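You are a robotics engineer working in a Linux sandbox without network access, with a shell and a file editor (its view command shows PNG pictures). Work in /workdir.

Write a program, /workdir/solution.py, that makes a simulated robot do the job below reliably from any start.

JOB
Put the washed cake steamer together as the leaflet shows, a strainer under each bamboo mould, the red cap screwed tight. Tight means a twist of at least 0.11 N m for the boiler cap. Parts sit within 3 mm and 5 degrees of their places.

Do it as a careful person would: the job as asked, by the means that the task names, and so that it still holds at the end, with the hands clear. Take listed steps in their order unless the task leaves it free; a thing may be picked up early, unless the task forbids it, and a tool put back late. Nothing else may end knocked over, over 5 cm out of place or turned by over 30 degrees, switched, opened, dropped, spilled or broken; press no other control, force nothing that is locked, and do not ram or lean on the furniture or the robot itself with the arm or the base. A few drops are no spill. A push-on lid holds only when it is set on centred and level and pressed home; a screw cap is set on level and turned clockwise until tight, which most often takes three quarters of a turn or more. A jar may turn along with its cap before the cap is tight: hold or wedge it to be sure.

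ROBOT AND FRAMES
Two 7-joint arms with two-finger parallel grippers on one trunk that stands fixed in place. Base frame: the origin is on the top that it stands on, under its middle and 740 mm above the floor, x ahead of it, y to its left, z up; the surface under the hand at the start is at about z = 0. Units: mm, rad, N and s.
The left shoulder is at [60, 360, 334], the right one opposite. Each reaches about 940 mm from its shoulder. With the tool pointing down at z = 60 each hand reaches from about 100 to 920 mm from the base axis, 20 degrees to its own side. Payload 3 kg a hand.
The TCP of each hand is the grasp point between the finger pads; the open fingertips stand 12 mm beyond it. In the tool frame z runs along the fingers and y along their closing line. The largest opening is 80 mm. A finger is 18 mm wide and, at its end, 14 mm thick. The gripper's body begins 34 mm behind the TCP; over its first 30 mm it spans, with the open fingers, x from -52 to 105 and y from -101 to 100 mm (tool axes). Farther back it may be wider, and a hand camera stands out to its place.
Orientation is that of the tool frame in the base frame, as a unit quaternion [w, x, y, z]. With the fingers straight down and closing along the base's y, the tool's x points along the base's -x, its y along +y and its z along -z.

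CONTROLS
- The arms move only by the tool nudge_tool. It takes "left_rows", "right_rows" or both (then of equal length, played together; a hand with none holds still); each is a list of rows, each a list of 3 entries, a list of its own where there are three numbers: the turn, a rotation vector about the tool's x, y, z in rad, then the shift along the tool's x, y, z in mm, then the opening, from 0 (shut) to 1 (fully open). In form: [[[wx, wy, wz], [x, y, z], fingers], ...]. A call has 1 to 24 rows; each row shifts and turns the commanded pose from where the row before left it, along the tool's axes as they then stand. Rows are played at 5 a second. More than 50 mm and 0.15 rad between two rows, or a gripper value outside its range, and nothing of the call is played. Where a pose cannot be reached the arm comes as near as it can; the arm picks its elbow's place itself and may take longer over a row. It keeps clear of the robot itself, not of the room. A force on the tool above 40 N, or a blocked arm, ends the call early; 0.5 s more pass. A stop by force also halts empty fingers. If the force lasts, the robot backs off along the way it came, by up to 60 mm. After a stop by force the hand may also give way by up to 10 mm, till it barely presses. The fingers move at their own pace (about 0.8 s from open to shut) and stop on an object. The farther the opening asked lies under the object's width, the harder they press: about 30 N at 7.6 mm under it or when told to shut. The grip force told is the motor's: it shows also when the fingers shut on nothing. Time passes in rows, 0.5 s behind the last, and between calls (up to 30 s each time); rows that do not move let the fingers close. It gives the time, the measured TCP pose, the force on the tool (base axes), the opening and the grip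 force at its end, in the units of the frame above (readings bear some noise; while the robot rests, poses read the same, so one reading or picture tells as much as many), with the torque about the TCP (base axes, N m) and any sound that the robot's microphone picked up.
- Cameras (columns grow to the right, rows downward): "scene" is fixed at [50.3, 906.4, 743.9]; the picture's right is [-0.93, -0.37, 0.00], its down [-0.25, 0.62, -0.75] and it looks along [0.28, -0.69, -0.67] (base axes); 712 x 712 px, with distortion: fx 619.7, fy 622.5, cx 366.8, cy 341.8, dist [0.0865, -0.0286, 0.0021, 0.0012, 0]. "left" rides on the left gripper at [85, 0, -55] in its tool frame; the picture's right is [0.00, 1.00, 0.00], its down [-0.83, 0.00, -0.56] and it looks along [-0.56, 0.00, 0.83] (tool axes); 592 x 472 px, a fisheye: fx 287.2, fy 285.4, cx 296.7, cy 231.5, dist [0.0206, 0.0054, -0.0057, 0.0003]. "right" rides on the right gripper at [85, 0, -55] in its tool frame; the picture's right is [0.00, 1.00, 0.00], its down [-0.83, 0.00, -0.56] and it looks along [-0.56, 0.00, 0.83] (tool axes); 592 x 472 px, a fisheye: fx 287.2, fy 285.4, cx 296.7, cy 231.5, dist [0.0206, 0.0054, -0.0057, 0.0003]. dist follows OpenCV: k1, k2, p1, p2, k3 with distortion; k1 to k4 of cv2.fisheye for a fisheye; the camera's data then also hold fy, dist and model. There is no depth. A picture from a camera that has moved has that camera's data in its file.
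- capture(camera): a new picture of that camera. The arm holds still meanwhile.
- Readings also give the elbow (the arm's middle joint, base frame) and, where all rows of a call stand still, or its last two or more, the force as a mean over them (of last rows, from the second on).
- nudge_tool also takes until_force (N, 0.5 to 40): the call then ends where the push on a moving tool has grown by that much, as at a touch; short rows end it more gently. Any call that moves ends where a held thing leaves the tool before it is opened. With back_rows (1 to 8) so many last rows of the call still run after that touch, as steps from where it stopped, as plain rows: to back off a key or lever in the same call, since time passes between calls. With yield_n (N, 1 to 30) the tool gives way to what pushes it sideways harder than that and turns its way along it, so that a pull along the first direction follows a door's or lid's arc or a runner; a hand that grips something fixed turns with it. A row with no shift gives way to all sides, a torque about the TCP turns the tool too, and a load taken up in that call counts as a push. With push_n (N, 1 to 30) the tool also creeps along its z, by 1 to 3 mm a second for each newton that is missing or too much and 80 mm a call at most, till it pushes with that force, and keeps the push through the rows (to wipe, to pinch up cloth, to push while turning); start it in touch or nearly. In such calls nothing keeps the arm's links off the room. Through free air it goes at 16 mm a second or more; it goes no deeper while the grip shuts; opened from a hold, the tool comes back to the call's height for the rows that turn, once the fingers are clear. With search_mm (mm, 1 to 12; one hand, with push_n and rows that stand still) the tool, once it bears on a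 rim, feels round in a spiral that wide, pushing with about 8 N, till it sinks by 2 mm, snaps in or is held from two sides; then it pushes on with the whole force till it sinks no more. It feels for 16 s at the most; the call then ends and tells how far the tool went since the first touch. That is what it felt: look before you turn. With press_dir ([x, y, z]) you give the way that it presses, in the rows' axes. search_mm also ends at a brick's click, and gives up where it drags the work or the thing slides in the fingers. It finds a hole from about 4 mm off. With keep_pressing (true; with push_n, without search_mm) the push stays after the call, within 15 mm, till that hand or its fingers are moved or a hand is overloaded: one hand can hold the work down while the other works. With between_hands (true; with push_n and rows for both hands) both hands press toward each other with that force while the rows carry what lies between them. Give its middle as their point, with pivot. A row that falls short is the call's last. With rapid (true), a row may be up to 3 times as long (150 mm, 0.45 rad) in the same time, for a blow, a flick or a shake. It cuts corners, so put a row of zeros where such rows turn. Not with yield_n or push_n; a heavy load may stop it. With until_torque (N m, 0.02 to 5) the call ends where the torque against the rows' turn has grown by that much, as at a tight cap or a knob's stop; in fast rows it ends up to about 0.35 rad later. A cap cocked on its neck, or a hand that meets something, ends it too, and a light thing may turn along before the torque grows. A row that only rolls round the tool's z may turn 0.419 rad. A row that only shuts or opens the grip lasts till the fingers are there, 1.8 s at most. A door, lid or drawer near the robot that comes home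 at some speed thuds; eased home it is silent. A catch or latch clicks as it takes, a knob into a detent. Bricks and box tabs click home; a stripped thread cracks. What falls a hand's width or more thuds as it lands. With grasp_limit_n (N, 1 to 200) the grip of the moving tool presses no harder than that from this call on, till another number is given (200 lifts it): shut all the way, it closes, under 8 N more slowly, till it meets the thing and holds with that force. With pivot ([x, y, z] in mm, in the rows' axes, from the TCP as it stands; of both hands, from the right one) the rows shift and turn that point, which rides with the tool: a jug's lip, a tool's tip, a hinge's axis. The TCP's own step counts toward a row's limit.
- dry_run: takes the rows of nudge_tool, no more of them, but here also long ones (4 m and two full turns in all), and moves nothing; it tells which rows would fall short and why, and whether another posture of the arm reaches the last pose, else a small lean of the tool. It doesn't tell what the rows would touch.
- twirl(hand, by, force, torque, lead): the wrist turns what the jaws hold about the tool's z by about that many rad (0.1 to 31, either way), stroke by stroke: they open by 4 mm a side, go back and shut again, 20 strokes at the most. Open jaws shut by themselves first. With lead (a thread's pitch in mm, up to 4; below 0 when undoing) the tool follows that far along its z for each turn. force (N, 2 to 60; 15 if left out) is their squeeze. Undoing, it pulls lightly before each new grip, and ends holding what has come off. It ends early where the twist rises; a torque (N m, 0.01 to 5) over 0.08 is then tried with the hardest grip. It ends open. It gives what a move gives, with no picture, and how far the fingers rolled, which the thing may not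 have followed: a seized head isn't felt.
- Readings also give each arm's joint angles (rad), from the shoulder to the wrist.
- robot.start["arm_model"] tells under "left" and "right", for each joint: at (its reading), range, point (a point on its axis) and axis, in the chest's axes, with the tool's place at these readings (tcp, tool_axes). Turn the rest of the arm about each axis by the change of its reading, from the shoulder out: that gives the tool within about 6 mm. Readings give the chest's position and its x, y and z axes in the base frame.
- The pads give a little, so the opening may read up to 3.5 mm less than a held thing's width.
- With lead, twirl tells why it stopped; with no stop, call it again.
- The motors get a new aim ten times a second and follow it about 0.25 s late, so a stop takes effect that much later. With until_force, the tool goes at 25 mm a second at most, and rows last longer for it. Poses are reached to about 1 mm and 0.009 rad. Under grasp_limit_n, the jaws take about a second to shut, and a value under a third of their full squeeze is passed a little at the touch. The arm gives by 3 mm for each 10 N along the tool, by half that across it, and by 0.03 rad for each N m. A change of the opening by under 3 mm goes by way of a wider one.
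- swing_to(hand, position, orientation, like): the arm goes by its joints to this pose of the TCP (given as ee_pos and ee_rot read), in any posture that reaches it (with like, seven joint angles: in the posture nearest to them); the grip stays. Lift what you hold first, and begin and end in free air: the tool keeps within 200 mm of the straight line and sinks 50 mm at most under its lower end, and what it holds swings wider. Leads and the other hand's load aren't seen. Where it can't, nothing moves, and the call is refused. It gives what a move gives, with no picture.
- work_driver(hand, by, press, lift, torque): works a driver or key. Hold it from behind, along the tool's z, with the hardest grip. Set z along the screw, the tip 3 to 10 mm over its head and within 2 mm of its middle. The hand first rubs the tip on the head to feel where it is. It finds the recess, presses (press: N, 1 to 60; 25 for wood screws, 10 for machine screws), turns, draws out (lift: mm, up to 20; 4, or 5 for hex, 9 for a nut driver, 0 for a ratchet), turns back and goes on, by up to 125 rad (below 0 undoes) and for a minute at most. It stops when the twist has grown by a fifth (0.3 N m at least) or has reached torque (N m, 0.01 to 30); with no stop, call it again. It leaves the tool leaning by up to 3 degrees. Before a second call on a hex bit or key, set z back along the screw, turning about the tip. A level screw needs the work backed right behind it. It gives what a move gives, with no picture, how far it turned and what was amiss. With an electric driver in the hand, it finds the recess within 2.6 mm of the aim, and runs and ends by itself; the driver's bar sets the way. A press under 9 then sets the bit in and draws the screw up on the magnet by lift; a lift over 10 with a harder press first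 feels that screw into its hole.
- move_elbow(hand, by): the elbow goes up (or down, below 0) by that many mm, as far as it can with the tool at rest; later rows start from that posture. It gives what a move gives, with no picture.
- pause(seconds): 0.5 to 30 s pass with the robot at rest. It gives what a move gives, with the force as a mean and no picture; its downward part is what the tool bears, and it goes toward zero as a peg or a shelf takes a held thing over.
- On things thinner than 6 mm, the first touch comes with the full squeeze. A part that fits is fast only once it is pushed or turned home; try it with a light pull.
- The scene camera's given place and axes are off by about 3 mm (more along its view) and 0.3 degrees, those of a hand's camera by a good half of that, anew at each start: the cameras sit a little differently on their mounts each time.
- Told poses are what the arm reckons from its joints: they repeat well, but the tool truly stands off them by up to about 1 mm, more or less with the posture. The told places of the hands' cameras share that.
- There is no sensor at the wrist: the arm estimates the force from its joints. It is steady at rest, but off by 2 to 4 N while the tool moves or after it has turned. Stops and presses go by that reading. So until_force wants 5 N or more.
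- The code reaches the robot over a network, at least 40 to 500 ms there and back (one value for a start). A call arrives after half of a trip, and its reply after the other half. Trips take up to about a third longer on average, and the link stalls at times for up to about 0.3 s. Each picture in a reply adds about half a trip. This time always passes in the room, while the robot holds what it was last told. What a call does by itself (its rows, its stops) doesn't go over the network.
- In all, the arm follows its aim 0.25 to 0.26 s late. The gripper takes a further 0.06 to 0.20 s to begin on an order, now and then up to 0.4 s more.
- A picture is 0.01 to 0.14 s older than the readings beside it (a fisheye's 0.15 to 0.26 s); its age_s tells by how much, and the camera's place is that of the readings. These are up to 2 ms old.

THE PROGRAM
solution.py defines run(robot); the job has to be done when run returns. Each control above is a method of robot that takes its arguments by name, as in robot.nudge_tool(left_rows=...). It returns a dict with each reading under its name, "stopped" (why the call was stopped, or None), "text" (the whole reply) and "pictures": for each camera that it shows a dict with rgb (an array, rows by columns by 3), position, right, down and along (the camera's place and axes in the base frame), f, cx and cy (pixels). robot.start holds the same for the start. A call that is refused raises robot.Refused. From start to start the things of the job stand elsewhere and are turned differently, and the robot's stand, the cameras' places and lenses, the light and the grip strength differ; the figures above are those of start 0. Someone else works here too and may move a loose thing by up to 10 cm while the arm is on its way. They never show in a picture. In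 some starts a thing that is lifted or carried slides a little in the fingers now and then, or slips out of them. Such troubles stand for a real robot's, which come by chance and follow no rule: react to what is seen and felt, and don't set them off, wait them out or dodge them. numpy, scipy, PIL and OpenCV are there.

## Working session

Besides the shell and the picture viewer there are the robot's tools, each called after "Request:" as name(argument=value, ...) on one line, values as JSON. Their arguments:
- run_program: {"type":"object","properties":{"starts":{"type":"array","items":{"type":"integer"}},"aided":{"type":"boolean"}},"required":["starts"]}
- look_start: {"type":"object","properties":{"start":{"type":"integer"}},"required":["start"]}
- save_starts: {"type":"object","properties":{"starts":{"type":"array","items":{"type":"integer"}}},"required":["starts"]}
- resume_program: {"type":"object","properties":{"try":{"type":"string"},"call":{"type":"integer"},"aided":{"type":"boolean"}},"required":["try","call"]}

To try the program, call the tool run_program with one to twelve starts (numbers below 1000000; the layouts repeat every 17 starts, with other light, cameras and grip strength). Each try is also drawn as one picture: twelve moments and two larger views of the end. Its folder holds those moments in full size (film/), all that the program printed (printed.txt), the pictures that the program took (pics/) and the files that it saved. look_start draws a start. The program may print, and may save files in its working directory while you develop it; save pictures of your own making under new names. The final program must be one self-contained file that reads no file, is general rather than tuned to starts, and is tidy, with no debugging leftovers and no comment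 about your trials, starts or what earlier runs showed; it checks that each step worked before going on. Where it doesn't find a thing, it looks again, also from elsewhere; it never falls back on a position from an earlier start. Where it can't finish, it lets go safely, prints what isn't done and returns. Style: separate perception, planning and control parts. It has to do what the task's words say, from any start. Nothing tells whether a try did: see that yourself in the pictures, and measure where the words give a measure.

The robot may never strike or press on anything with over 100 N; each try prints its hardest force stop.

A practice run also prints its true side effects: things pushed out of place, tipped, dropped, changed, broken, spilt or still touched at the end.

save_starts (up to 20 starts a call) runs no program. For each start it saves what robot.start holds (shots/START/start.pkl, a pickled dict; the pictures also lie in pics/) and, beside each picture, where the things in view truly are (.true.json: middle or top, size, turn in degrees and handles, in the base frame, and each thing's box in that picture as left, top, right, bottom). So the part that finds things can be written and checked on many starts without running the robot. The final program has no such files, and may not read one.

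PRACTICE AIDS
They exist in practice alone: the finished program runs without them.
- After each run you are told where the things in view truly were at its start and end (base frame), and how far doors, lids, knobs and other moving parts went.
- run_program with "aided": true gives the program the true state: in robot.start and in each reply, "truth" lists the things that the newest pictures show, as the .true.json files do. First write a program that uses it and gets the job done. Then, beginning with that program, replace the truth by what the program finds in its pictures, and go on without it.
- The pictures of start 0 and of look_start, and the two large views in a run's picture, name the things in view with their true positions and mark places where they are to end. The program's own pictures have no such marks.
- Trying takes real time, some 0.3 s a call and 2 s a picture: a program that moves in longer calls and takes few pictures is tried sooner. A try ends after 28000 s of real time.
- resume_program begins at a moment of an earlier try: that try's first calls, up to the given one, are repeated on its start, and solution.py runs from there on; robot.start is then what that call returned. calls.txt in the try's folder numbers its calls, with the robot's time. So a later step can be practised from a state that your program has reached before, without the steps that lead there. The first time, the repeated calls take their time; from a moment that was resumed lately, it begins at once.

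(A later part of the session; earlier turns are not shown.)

View /workdir/runs/026_start121/film.png

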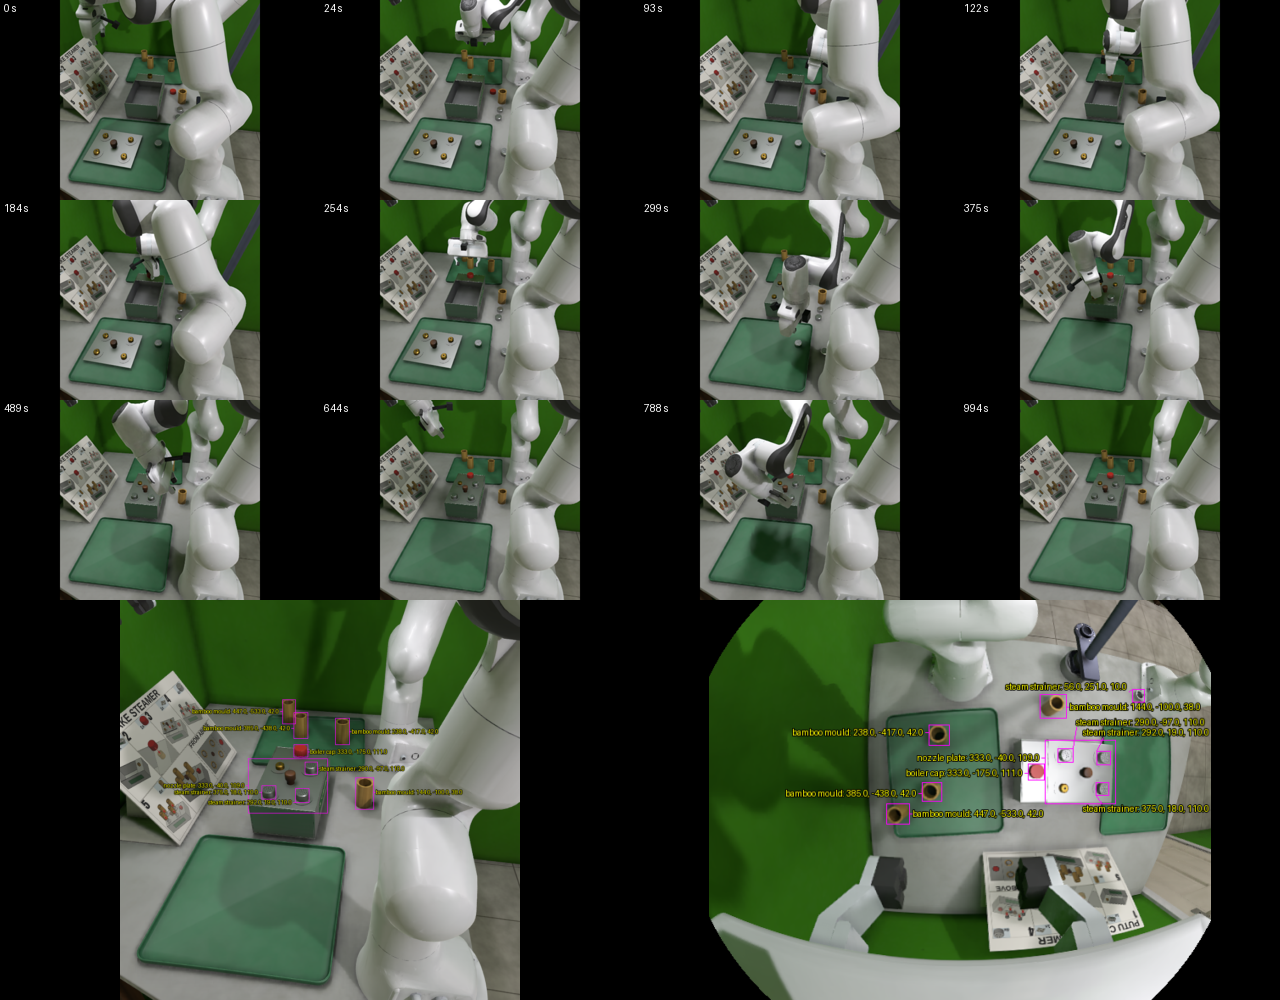

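```bash
cd /workdir && wc -l solution.py && md5sum solution.py && ls && ls runs 2>/dev/null | tail
```

```text
2304 solution.py
fae9f3a7605f9d5d64541c43eab8ec11  solution.py
build.py
dev
e1.py
e2.py
ed.py
explore_base.py
fake.py
geo.py
kin0.py
layouts.py
logs.py
m1.py
m10.py
m11.py
m12.py
m13.py
m14.py
m15.py
m16.py
m17.py
m18.py
m19.py
m2.py
m20.py
m21.py
m22.py
m23.py
m24.py
m25.py
m3.py
m30.py
m31.py
m32.py
m33.py
m34.py
m35.py
m36.py
m37.py
m38.py
m39.py
m4.py
m40.py
m41.py
m5.py
m6.py
m7.py
m8.py
m9.py
mc_a.txt
mc_b.txt
my
p3.py
p4.py
pdata.py
pics
probes
q1.py
q10.py
q11.py
q12.py
q13.py
q14.py
q15.py
q16.py
q17.py
q18.py
q19.py
q2.py
q20.py
q21.py
q22.py
q23.py
q3.py
q4.py
q5.py
q6.py
q7.py
q8.py
q9.py
replay.py
runs
sheet.py
shots
solution.py
src
start0
t1.py
t_arm.py
t_feas.py
t_mc.py
t_right.py
t_right2.py
t_right3.py
t_wall.py
t_wall2.py
t_way.py
t_why.py
t_why2.py
025_start117
026_start118
026_start119
026_start120
026_start121
026_start122
026_start123
026_start124
026_start125
026_start126
```

```bash
cd /workdir && cat runs/026_start121/printed.txt | tail -30; ls runs/026_start121; ls runs/026_start121/film; tail -80 runs/026_start121/calls.txt | cut -c1-220
```

```text
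Trouble: the strainer has left the fingers
Trouble: no way to grip the strainer
Trouble: no way to grip the strainer
Trouble: no way to grip the strainer
Trouble: no way to grip the strainer
Trouble: no way to grip the strainer
Trouble: no way to grip the strainer
Trouble: no way to grip the strainer
Trouble: no way to grip the strainer
Not done: strainer not fitted, mould not fitted, mould not fitted, mould not fitted, mould not fitted
calls.txt
film
film.png
pics
printed.txt
solution.py
00_0s.png
01_24s.png
02_93s.png
03_122s.png
04_184s.png
05_254s.png
06_299s.png
07_375s.png
08_489s.png
09_644s.png
10_788s.png
11_994s.png
162 424.9 s nudge_tool
163 426.2 s nudge_tool
164 426.3 s capture
165 427.6 s nudge_tool
166 427.6 s capture
167 433.7 s swing_to
168 434.6 s swing_to
169 434.7 s capture
170 443.1 s dry_run
171 448.1 s nudge_tool
172 449.5 s nudge_tool
173 449.6 s capture
174 452.2 s nudge_tool
175 453.4 s nudge_tool
176 455.0 s nudge_tool
177 457.4 s nudge_tool
178 458.6 s nudge_tool
179 459.8 s nudge_tool
180 464.1 s swing_to
181 464.2 s capture
182 489.5 s swing_to
183 490.9 s swing_to
184 490.9 s capture
185 512.4 s swing_to
186 512.4 s capture
187 531.7 s swing_to
188 531.8 s capture
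189 542.2 s capture
190 567.6 s capture
191 579.0 s capture
192 598.7 s capture
193 619.0 s swing_to
194 619.1 s capture
195 644.2 s swing_to
196 645.8 s swing_to
197 647.7 s swing_to
198 649.5 s swing_to
199 649.6 s capture
200 676.1 s swing_to
201 677.9 s swing_to
202 679.6 s swing_to
203 682.0 s swing_to
204 682.1 s capture
205 712.6 s swing_to
206 712.7 s capture
207 739.2 s swing_to
208 739.3 s capture
209 750.5 s swing_to
210 750.6 s capture
211 761.8 s swing_to
212 761.9 s capture
213 788.1 s swing_to
214 788.2 s capture
215 802.8 s swing_to
216 802.9 s capture
217 819.8 s swing_to
218 819.9 s capture
219 842.1 s swing_to
220 842.2 s capture
221 854.0 s swing_to
222 854.1 s capture
223 868.4 s swing_to
224 868.5 s capture
225 893.7 s swing_to
226 893.8 s capture
227 908.3 s swing_to
228 908.4 s capture
229 917.5 s swing_to
230 919.5 s swing_to
231 919.6 s capture
232 934.8 s swing_to
233 934.9 s capture
234 951.6 s swing_to
235 953.3 s swing_to
236 955.8 s swing_to
237 957.5 s swing_to
238 957.6 s capture
239 974.6 s swing_to
240 974.6 s capture
241 993.7 s swing_to
```

```bash
cd /workdir && cat src/35_job.py
```

```text
# ======================================================================================
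# Control: the job
# ======================================================================================

TIGHT = 0.22            # N m, twice what the cap needs
MOST_TROUBLES = 30
MOST_SETBACKS = 8       # troubles in a row with no thing fitted between them


@dataclass(eq=False)
class Step:
    kind: Kind
    support: "Step" = None      # the step whose thing this one's goes on
    nozzle: np.ndarray = None
    thing: Thing = None


def misfit(thing, seat):
    """Why a thing does not sit on its seat; None if it does. Once it is down and level, the seat centres it."""
    offset = thing.pose[:3, 3] - seat[:3, 3]
    aside, tilt = (6, 1.8) if thing.kind is PLATE else (4.5, 4.5)
    if offset[2] > 2.7 or np.hypot(*offset[:2]) > aside or np.degrees(lean(thing.pose)) > tilt:
        return (f"the {thing.kind.name} sits {offset[2]:.0f} mm high, {np.hypot(*offset[:2]):.0f} mm aside "
                f"and leans by {np.degrees(lean(thing.pose)):.0f} degrees")
    return None


class Job:
    def __init__(self, robot):
        self.robot = robot
        self.hands = {side: Hand(robot, side) for side in OTHER}
        arms = {side: hand.arm for side, hand in self.hands.items()}
        pictures = robot.start["pictures"]
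        self.scene = Scene(np.array(pictures["scene"]["position"], float), [arm.shoulder for arm in arms.values()])
        self.sight, self.planner = Sight(self.scene), Planner(self.scene, arms)
        resting = bulk(arms["right"], self.planner.rest["right"])
        standing = np.vstack([resting, *(bulk(hand.arm, hand.posture) for hand in self.hands.values())])
        self.scene.walls = [wall_beyond(RIGHT, resting), wall_beyond(AHEAD, standing)]
        self.first_shots = [hand.shot(pictures[side]) for side, hand in self.hands.items()]
        self.cap, self.plate = Step(CAP), Step(PLATE)
        strainers = [Step(STRAINER, self.plate, nozzle) for nozzle in NOZZLES]
        self.steps = [self.cap, self.plate, *strainers, *(Step(MOULD, step, step.nozzle) for step in strainers)]
        self.cap_tight = False
        self.lost = None            # the thing that last went missing, as it was last known
        self.plate_spots = []       # where the plate was taken from

    # ---- getting about

    @property
    def postures(self):
        return {side: hand.posture for side, hand in self.hands.items()}

    def travel(self, hand, goal):
        """Swings an arm to a posture through free air. False if there is no way."""
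        hand.back_out()
        margins = TRAVEL
        for _ in range(5):
            if hand.stands_in(goal):
                return True
            load, grasp = (hand.load, hand.grasp) if hand.load else (None, None)
            space = self.planner.space(hand.side, hand.width, margins, load, grasp, self.postures[OTHER[hand.side]])
            level = load and lean(load.pose) < 0.3
            way = find_way(space, hand.posture, goal, self.planner.rng, grasp[2, :3] if level else None,
                           0.35 if level and load.kind is PLATE else 0.7)
            if way is None:
                return False
            try:
                for posture in way:
                    hand.swing(posture)
                    if not hand.stands_in(posture):
                        break
                else:
                    return True
            except self.robot.Refused:
                margins = replace(margins, robot=margins.robot + 20)
        return False

    def rest(self, hand):
        if not self.travel(hand, self.planner.rest[hand.side]):
            raise Trouble(f"the {hand.side} arm finds no way to rest")

    def go(self, side, posture):
        """Brings one arm to a posture, with the other one at rest."""
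        self.rest(self.hands[OTHER[side]])
        return self.travel(self.hands[side], posture)

    # ---- looking

    def look(self, hand):
        """A new view from a hand, which also shows how its load now sits in the fingers."""
        view = self.sight.view(hand.shot())
        if hand.load:
            hand.grasp = self.sight.in_hand(view, hand.load.kind, hand.grasp)
            hand.load.pose = hand.pose @ invert(hand.grasp)
        return view

    def shots_over(self, point, height, **choices):
        """One shot from above a point, or none if no camera gets there."""
        for side, posture in self.planner.lookouts(point, height, self.postures, **choices)[:4]:
            if self.go(side, posture):
                return [self.hands[side].shot()]
        return []

    def views_over(self, point, height, **choices):
        return [self.sight.view(shot) for shot in self.shots_over(point, height, **choices)]

    def survey(self):
        """Looks over the whole table, row by row till the furniture is known."""
        scene, shots, overview = self.scene, list(self.first_shots), self.robot.start["pictures"]["scene"]
        for hand in self.hands.values():
            hand.move(shifted(hand.pose, 70 * UP * (hand.pose[2, 3] < 450)))
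        for x, yaws in ((310, [np.pi / 2, -np.pi / 2]), (390, [0]), (230, [0])):
            for y in (560, 340, 120, -100, -300):
                shots += self.shots_over([x, y], 360, sides=["left" if y > 0 else "right"], yaws=yaws)
            for side in self.hands:
                self.sight.calibrate(side, [shot for shot in shots if shot.side == side][:5])
            views = [self.sight.view(shot) for shot in shots]
            self.sight.survey(views, View(overview, told_place(overview)))
            if scene.leaflet is not None and len(scene.trays) == 2:
                break
        if scene.leaflet is None:
            raise Trouble("the boiler and the leaflet are not both to be seen")
        if scene.walls[0][1, 3] < -560:
            views += self.views_over([310, scene.walls[0][1, 3] + 210], 360)
        self.sight.take_stock(views, TABLE[0], (scene.leaflet[0, 3] + 120, TABLE[1, 1]))
        scene.surveyed = True

    def search(self):
        """Looks for missing things, first where one was last seen and then farther and farther from there."""
        scene, views, known = self.scene, [], list(self.scene.things)
        around = scene.boiler[:2, 3] if self.lost is None else self.lost.middle[:2]
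        grid = np.array(list(itertools.product((140, 300, 460), np.arange(scene.walls[0][1, 3] + 150, 650, 190))))
        grid += self.planner.rng.uniform(-25, 25, grid.shape)       # so that no search repeats the one before
        grid = grid[np.argsort(np.linalg.norm(grid - around, axis=1))]
        for number, point in enumerate([around, around + (60, 0), *grid]):
            if scene.is_complete():
                break
            scene.disturbed |= self.lost is not None and number > 1
            height = scene.ground(np.append(point, 0)) + 270
            seen = self.views_over(point, height) or self.views_over(np.clip(point, (200, -500), (430, 600)), 360)
            if seen:
                views = views[-3:] + seen
                self.check_seats(seen)
                self.sight.take_stock(views, seen[0].position[:2] - 260, seen[0].position[:2] + 260)
        if not scene.is_complete():
            scene.mirages.clear()
        for thing in scene.loose(MOULD):
            if thing not in known and thing.quarters == 1 and self.lost:
                thing.pose = foot_toward(thing, self.lost.middle - 100 * self.lost.pose[:3, 2])

    def check_seats(self, views):
        """Enters the missing things that have come down on a free seat."""
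        for step in self.steps:
            if step.thing is None and (step.support is None or step.support.thing) and self.scene.missing(step.kind):
                thing = self.sight.find_on_seat(views, step.kind, self.seat(step))
                if thing and not misfit(thing, self.seat(step)):
                    thing.fitted, step.thing = True, thing

    def lose(self, thing):
        self.scene.things.remove(thing)
        self.scene.mirages += [thing] * thing.tumbled
        self.lost = thing
        for step in self.steps:
            if step.thing is thing:
                step.thing = None

    def feel_way(self, hand, target, step=15.0):
        """Moves among the things. An early touch shows that the loose ones nearby are not where they seemed to be."""
        if hand.enter(target, step, until_force=10) and separation(hand.pose, target)[0] > 3:
            distance = {thing: np.linalg.norm((thing.middle - hand.pose[:3, 3])[:2]) for thing in self.scene.things}
            for thing in sorted(distance, key=distance.get, reverse=True):
                if distance[thing] < 230 and not thing.fitted and thing is not hand.load:
                    self.lose(thing)
            self.planner.avoid.append((hand.side, hand.posture))
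            raise Trouble(f"the {hand.side} hand has met something in its way")

    def expect(self, views, thing, play=None):
        """Measures a thing that should be about as it was last known."""
        quarters = thing.quarters
        if not self.sight.locate(views, thing, play):
            self.scene.disturbed |= self.scene.on_boiler(thing.middle) or quarters > 0
            self.lose(thing)
            raise Trouble(f"the {thing.kind.name} is no longer where it was")
        if thing.quarters != quarters:
            raise Trouble(f"the {thing.kind.name} is the other way up than it seemed")

    def measure_boiler(self, **choices):
        """Looks at the boiler from two opposite sides, so that the camera's errors cancel. Gives the views."""
        plate = self.plate.thing
        for first in (np.pi / 2, 0, np.pi / 4):
            views = [view for yaw in (first, first - np.pi)
                     for view in self.views_over(self.scene.boiler[:3, 3], 310, yaws=[yaw], **choices)]
            if views and (plate and self.sight.locate_plate(views, plate) or self.sight.locate_boiler(views)):
                return views
        raise Trouble("the boiler is not to be seen")

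    # ---- picking and placing

    def seat(self, step):
        """Where a step's thing belongs, by what is known."""
        if step.nozzle is None:
            return self.scene.boiler @ pose(CAP_SEAT if step.kind is CAP else PLATE_SEAT)
        return pose(carry(self.plate.thing.pose, [*step.nozzle[:2], NOZZLE_FOOT])[0])

    def take(self, thing, seat):
        """Grips a thing so that it can be set on that seat, and lifts it. Gives the hand; None if there is no grip."""
        planner = self.planner
        for _ in range(7):
            way, planned = planner.pick(thing, seat, self.postures), thing.pose
            if way is None:
                return None
            hand, width = self.hands[way.side], opening_for(thing.kind, way.grip.grasp)
            hand.back_out()
            hand.set_fingers(width)
            if not self.go(way.side, way.posture):
                planner.avoid.append((way.side, way.posture))
                continue
            views = [self.look(hand)]
            self.expect(views, thing)
            self.sight.take_stock(views, thing.middle[:2] - 150, thing.middle[:2] + 150)
            moved = (thing.pose - planned)[:3, 3]
            _, above, down = shifted(way.poses, moved)
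            if np.linalg.norm(moved) > 15:
                continue
            if not planner.can_follow(way.side, hand.posture, [above, down], width, thing):
                planner.avoid += [(way.side, way.posture)] * int(np.linalg.norm(moved) < 1.5)
                continue
            if not hand.reaches([above, down]):
                planner.avoid.append((way.side, way.posture))
                planner.margins = replace(planner.margins, robot=planner.margins.robot + 4)
                continue
            rise, planned = (above - down)[:3, 3], thing.pose
            top = max(solid.centre[2] + solid.extent[2] for solid in solids_of(thing))
            self.feel_way(hand, above)
            self.feel_way(hand, shifted(down, rise * min((top + 24 - down[2, 3]) / rise[2], 1)))
            self.expect([self.look(hand)], thing)
            moved = (thing.pose - planned)[:3, 3]
            if np.linalg.norm(moved) > 4:
                continue
            self.feel_way(hand, shifted(down, moved), 4)
            hand.way_out.pop()
            hand.grip(thing, way.grip)
            hand.back_out(10)
            return hand
        raise Trouble(f"the hand does not get to the {thing.kind.name}")

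    def bring(self, hand, seats):
        """Carries the load to where its way down to one of some seats begins.

        Gives that seat, the load's pose on it and the height of the way down.
        """
        self.look(hand)
        for seat in seats:
            for way in self.planner.place(hand.side, hand.load, hand.grasp, seat, hand.posture, hand.stance)[:12:3]:
                on_seat = invert(seat) @ way.poses[2] @ invert(hand.grasp)
                if self.go(hand.side, way.posture):
                    return seat, on_seat, way.poses[1, 2, 3] - way.poses[2, 2, 3]
        raise Trouble(f"no way to bring the {hand.load.kind.name} to its place")

    def release(self, hand):
        """Lets go, draws the hand back and gives two views of what it has left."""
        hand.let_go()
        hand.move(shifted(hand.aim, (hand.way_out.pop()[2, 3] - hand.aim[2, 3]) * UP))
        views = [self.look(hand)]
        hand.back_out()
        return views + [self.look(hand)]

    def set_down(self, hand, spots):
        """Stands the load on one of some free spots."""
        thing = hand.load
        spot, on_spot, height = self.bring(hand, spots)
        self.look(hand)
        hand.enter(shifted(spot @ on_spot @ hand.grasp, height * UP))
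        hand.enter(shifted(spot @ on_spot @ hand.grasp, -4 * UP), 3, until_force=6)
        views = self.release(hand)
        thing.pose = settled(thing, spot[2, 3])
        self.expect(views, thing, spread(5, 0.8, 0.02, 0.08))

    def spots_for(self, thing, away_from=None):
        return self.plate_spots[:1] if thing.kind is PLATE else list(self.planner.free_spots(thing, away_from))

    def put_aside(self, thing, away_from=None):
        """Moves a thing to a free spot, a quarter turn nearer upright if it has fallen. False if there is no grip."""
        for spot in self.spots_for(thing, away_from):
            hand = self.take(thing, spot)
            if hand:
                self.set_down(hand, [spot])
                return True
        return False

    def fit_on(self, hand, step):
        """Sets the load on its seat, aiming by what the hand's camera shows of both, and checks how it sits."""
        thing, views = hand.load, []
        seat, on_seat, height = self.bring(hand, [self.seat(step)])

        def over_seat(rise):
            """The tool's pose that holds the load over the seat, after another look at both."""
            nonlocal seat
            views.append(self.look(hand))
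            if step.kind is not PLATE:
                seat = self.sight.locate_seat(views[-3:], thing, seat, step.support and step.support.thing)
                if seat is None:
                    raise Trouble(f"the seat for the {thing.kind.name} is not where it was")
            return shifted(seat @ on_seat @ hand.grasp, rise * UP)

        hand.enter(over_seat(height))
        hand.enter(over_seat(thing.kind.overlap + 10), 4, until_force=10)
        for last_try in (False, False, True):
            hand.move(over_seat(thing.kind.overlap + 4), 4, until_force=10)
            hand.move(shifted(seat @ on_seat @ hand.grasp, -5 * UP), 2.5, until_force=6)
            if thing.pose[2, 3] - seat[2, 3] < (5 if step.kind is PLATE else 3):
                break
            if last_try:
                hand.feel_in()
            else:
                hand.move(shifted(hand.aim, (seat[2, 3] + thing.kind.overlap + 10 - thing.pose[2, 3]) * UP), 4)
        self.expect(self.release(hand), thing, spread(1.5, 2.5, 0.03, 0.02))
        fault = misfit(thing, seat)
        if fault:
            raise Trouble(fault)
        thing.fitted, thing.tumbled, step.thing = True, False, thing
        self.planner.start_afresh()

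    def screw(self):
        """Turns the cap till it is tight, and checks that it has gone down its thread. A cocked one is undone again."""
        cap = self.cap.thing
        way, planned = self.planner.screwing(cap, self.postures), cap.pose
        if way is None:
            raise Trouble("no hand gets to the cap to screw it")
        hand = self.hands[way.side]
        hand.back_out()
        hand.set_fingers(opening_for(CAP))
        if not self.go(way.side, way.posture):
            raise Trouble("no hand gets to the cap to screw it")
        self.expect([self.look(hand)], cap)
        hand.enter(shifted(way.poses[1], (cap.pose - planned)[:3, 3]))
        self.expect([self.look(hand)], cap)
        self.feel_way(hand, shifted(way.poses[2], (cap.pose - planned)[:3, 3]), 4)
        turned_by, tight = 0.0, False
        while not tight and turned_by < 45:
            rolled, stopped = hand.twirl(6.0, TIGHT)
            turned_by, tight = turned_by + max(rolled, 0.5), stopped and rolled < 0.15
        cocked = tight and turned_by < 5 and cap.pose[2, 3] > CAP_SEAT[2] - 3
        if cocked:
            hand.twirl(-turned_by - 2, 1.0)
        cap.pose = pose([*cap.pose[:2, 3], hand.pose[2, 3] - CAP.grip])
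        hand.set_fingers(opening_for(CAP))
        hand.move(shifted(hand.aim, (hand.way_out[-1][2, 3] - hand.aim[2, 3]) * UP))
        hand.way_out = []
        self.expect([self.look(hand)], cap, spread(1.5, 2, 0.03))
        if cocked:
            cap.fitted, self.cap.thing = False, None
        if cocked or not tight or cap.pose[2, 3] > CAP_SEAT[2] - 3:
            raise Trouble("the cap has not screwed down tight")
        self.cap_tight = True

    def do(self, step):
        """Fits one thing, or first does what stands in the way of that."""
        scene = self.scene
        things = sorted(scene.loose(step.kind), reverse=True,
                        key=lambda thing: (scene.on_boiler(thing.middle), thing.quarters, thing.pose[0, 3]))
        if not things:
            raise Trouble(f"no {step.kind.name} is to be found")
        for thing in things:
            if thing.quarters or (thing.kind is PLATE and scene.on_boiler(thing.middle)):
                if self.put_aside(thing):
                    return
                continue
            if thing.kind is PLATE:
                way = self.planner.pick(thing, self.seat(step), self.postures)
                self.measure_boiler(sides=[way.side] if way else list(OTHER))
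                self.plate_spots.append(settled(thing, scene.ground(thing.middle)))
            hand = self.take(thing, self.seat(step))
            if hand:
                return self.fit_on(hand, step)
        for thing in things:
            for seat in self.spots_for(thing)[:1] if thing.quarters else [self.seat(step)]:
                other = self.planner.hindrance(thing, seat, self.postures)
                if other and self.put_aside(other, thing):
                    return
        if self.planner.margins.finger == CRAMPED.finger:       # not even so: they are to be looked for anew
            for thing in things:
                self.lose(thing)
        self.planner.start_afresh(CRAMPED)
        raise Trouble(f"no way to grip the {step.kind.name}")

    # ---- the whole

    def free_hands(self):
        """Brings the hands into free air, and sets down what they hold."""
        for hand in self.hands.values():
            if hand.has_lost_load():
                self.lose(hand.load)
                self.scene.disturbed, hand.load = True, None
            if hand.load is None and hand.way_out:
                hand.set_fingers(np.clip(hand.width + 12, 50, FULL_OPENING))
            hand.back_out()
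            if hand.load:
                self.set_down(hand, self.spots_for(hand.load))

    def recover(self):
        """Frees the hands, makes sure of the steamer if the trouble was there, and finds what has gone missing."""
        at_boiler = any(self.scene.on_boiler(hand.pose[:3, 3]) and hand.way_out for hand in self.hands.values())
        self.free_hands()
        if self.scene.surveyed:
            if at_boiler and self.scene.is_complete():
                self.inspect()
            elif at_boiler:
                self.measure_boiler()
            self.search()

    def inspect(self):
        """Looks at the steamer, and takes back the steps whose things are gone or do not sit right."""
        views = self.measure_boiler()
        for step in self.steps:
            if step.thing and step.kind is STRAINER and self.sight.is_gone(views, step.thing):
                self.lose(step.thing)
                raise Trouble("a strainer is no longer on its nozzle")
            if step.thing and step.kind is MOULD:
                self.expect(views, step.thing, spread(2, 2, 0.03))
                fault = misfit(step.thing, self.seat(step))
                if fault:
                    step.thing.fitted, step.thing = False, None
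                    raise Trouble(fault)

    def work(self):
        if not self.scene.surveyed:
            self.survey()
            self.search()
        for step in self.steps:
            for _ in range(8):
                if step.thing is None:
                    self.do(step)
            if step.thing is None:
                raise Trouble(f"the way to the {step.kind.name} does not come clear")
            if not self.cap_tight:
                self.screw()
        self.inspect()

    def attempt(self, *actions):
        """Carries out some actions, and tells whether they all went well."""
        try:
            for action in actions:
                action()
            return True
        except Exception as trouble:        # whatever goes wrong, the hands must still be freed
            print("Trouble:", trouble)
            return False

    def put_down_anywhere(self):
        """The last resort: lowers what a hand still holds till it touches, and leaves it there."""
        for hand in self.hands.values():
            if hand.load:
                hand.enter(shifted(hand.aim, -hand.load.pose[2, 3] * UP), 4, until_force=6)
                hand.let_go()

    def undone(self):
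        return ([step.kind.name + " not fitted" for step in self.steps if step.thing is None]
                + ["cap not tight"] * (not self.cap_tight))

    def run(self):
        done, history = self.attempt(self.work), []
        while not done and len(history) < MOST_TROUBLES:
            history.append(len(self.undone()))
            if len(history) > MOST_SETBACKS and min(history[-MOST_SETBACKS:]) >= history[-MOST_SETBACKS - 1]:
                break
            done = self.attempt(self.recover, self.work)
        if not self.attempt(self.free_hands):
            self.attempt(self.put_down_anywhere)
        for hand in self.hands.values():
            self.attempt(lambda: self.rest(hand))
        print("The steamer is put together." if done else "Not done: " + ", ".join(self.undone() or ["the last check"]))


def run(robot):
    Job(robot).run()
```

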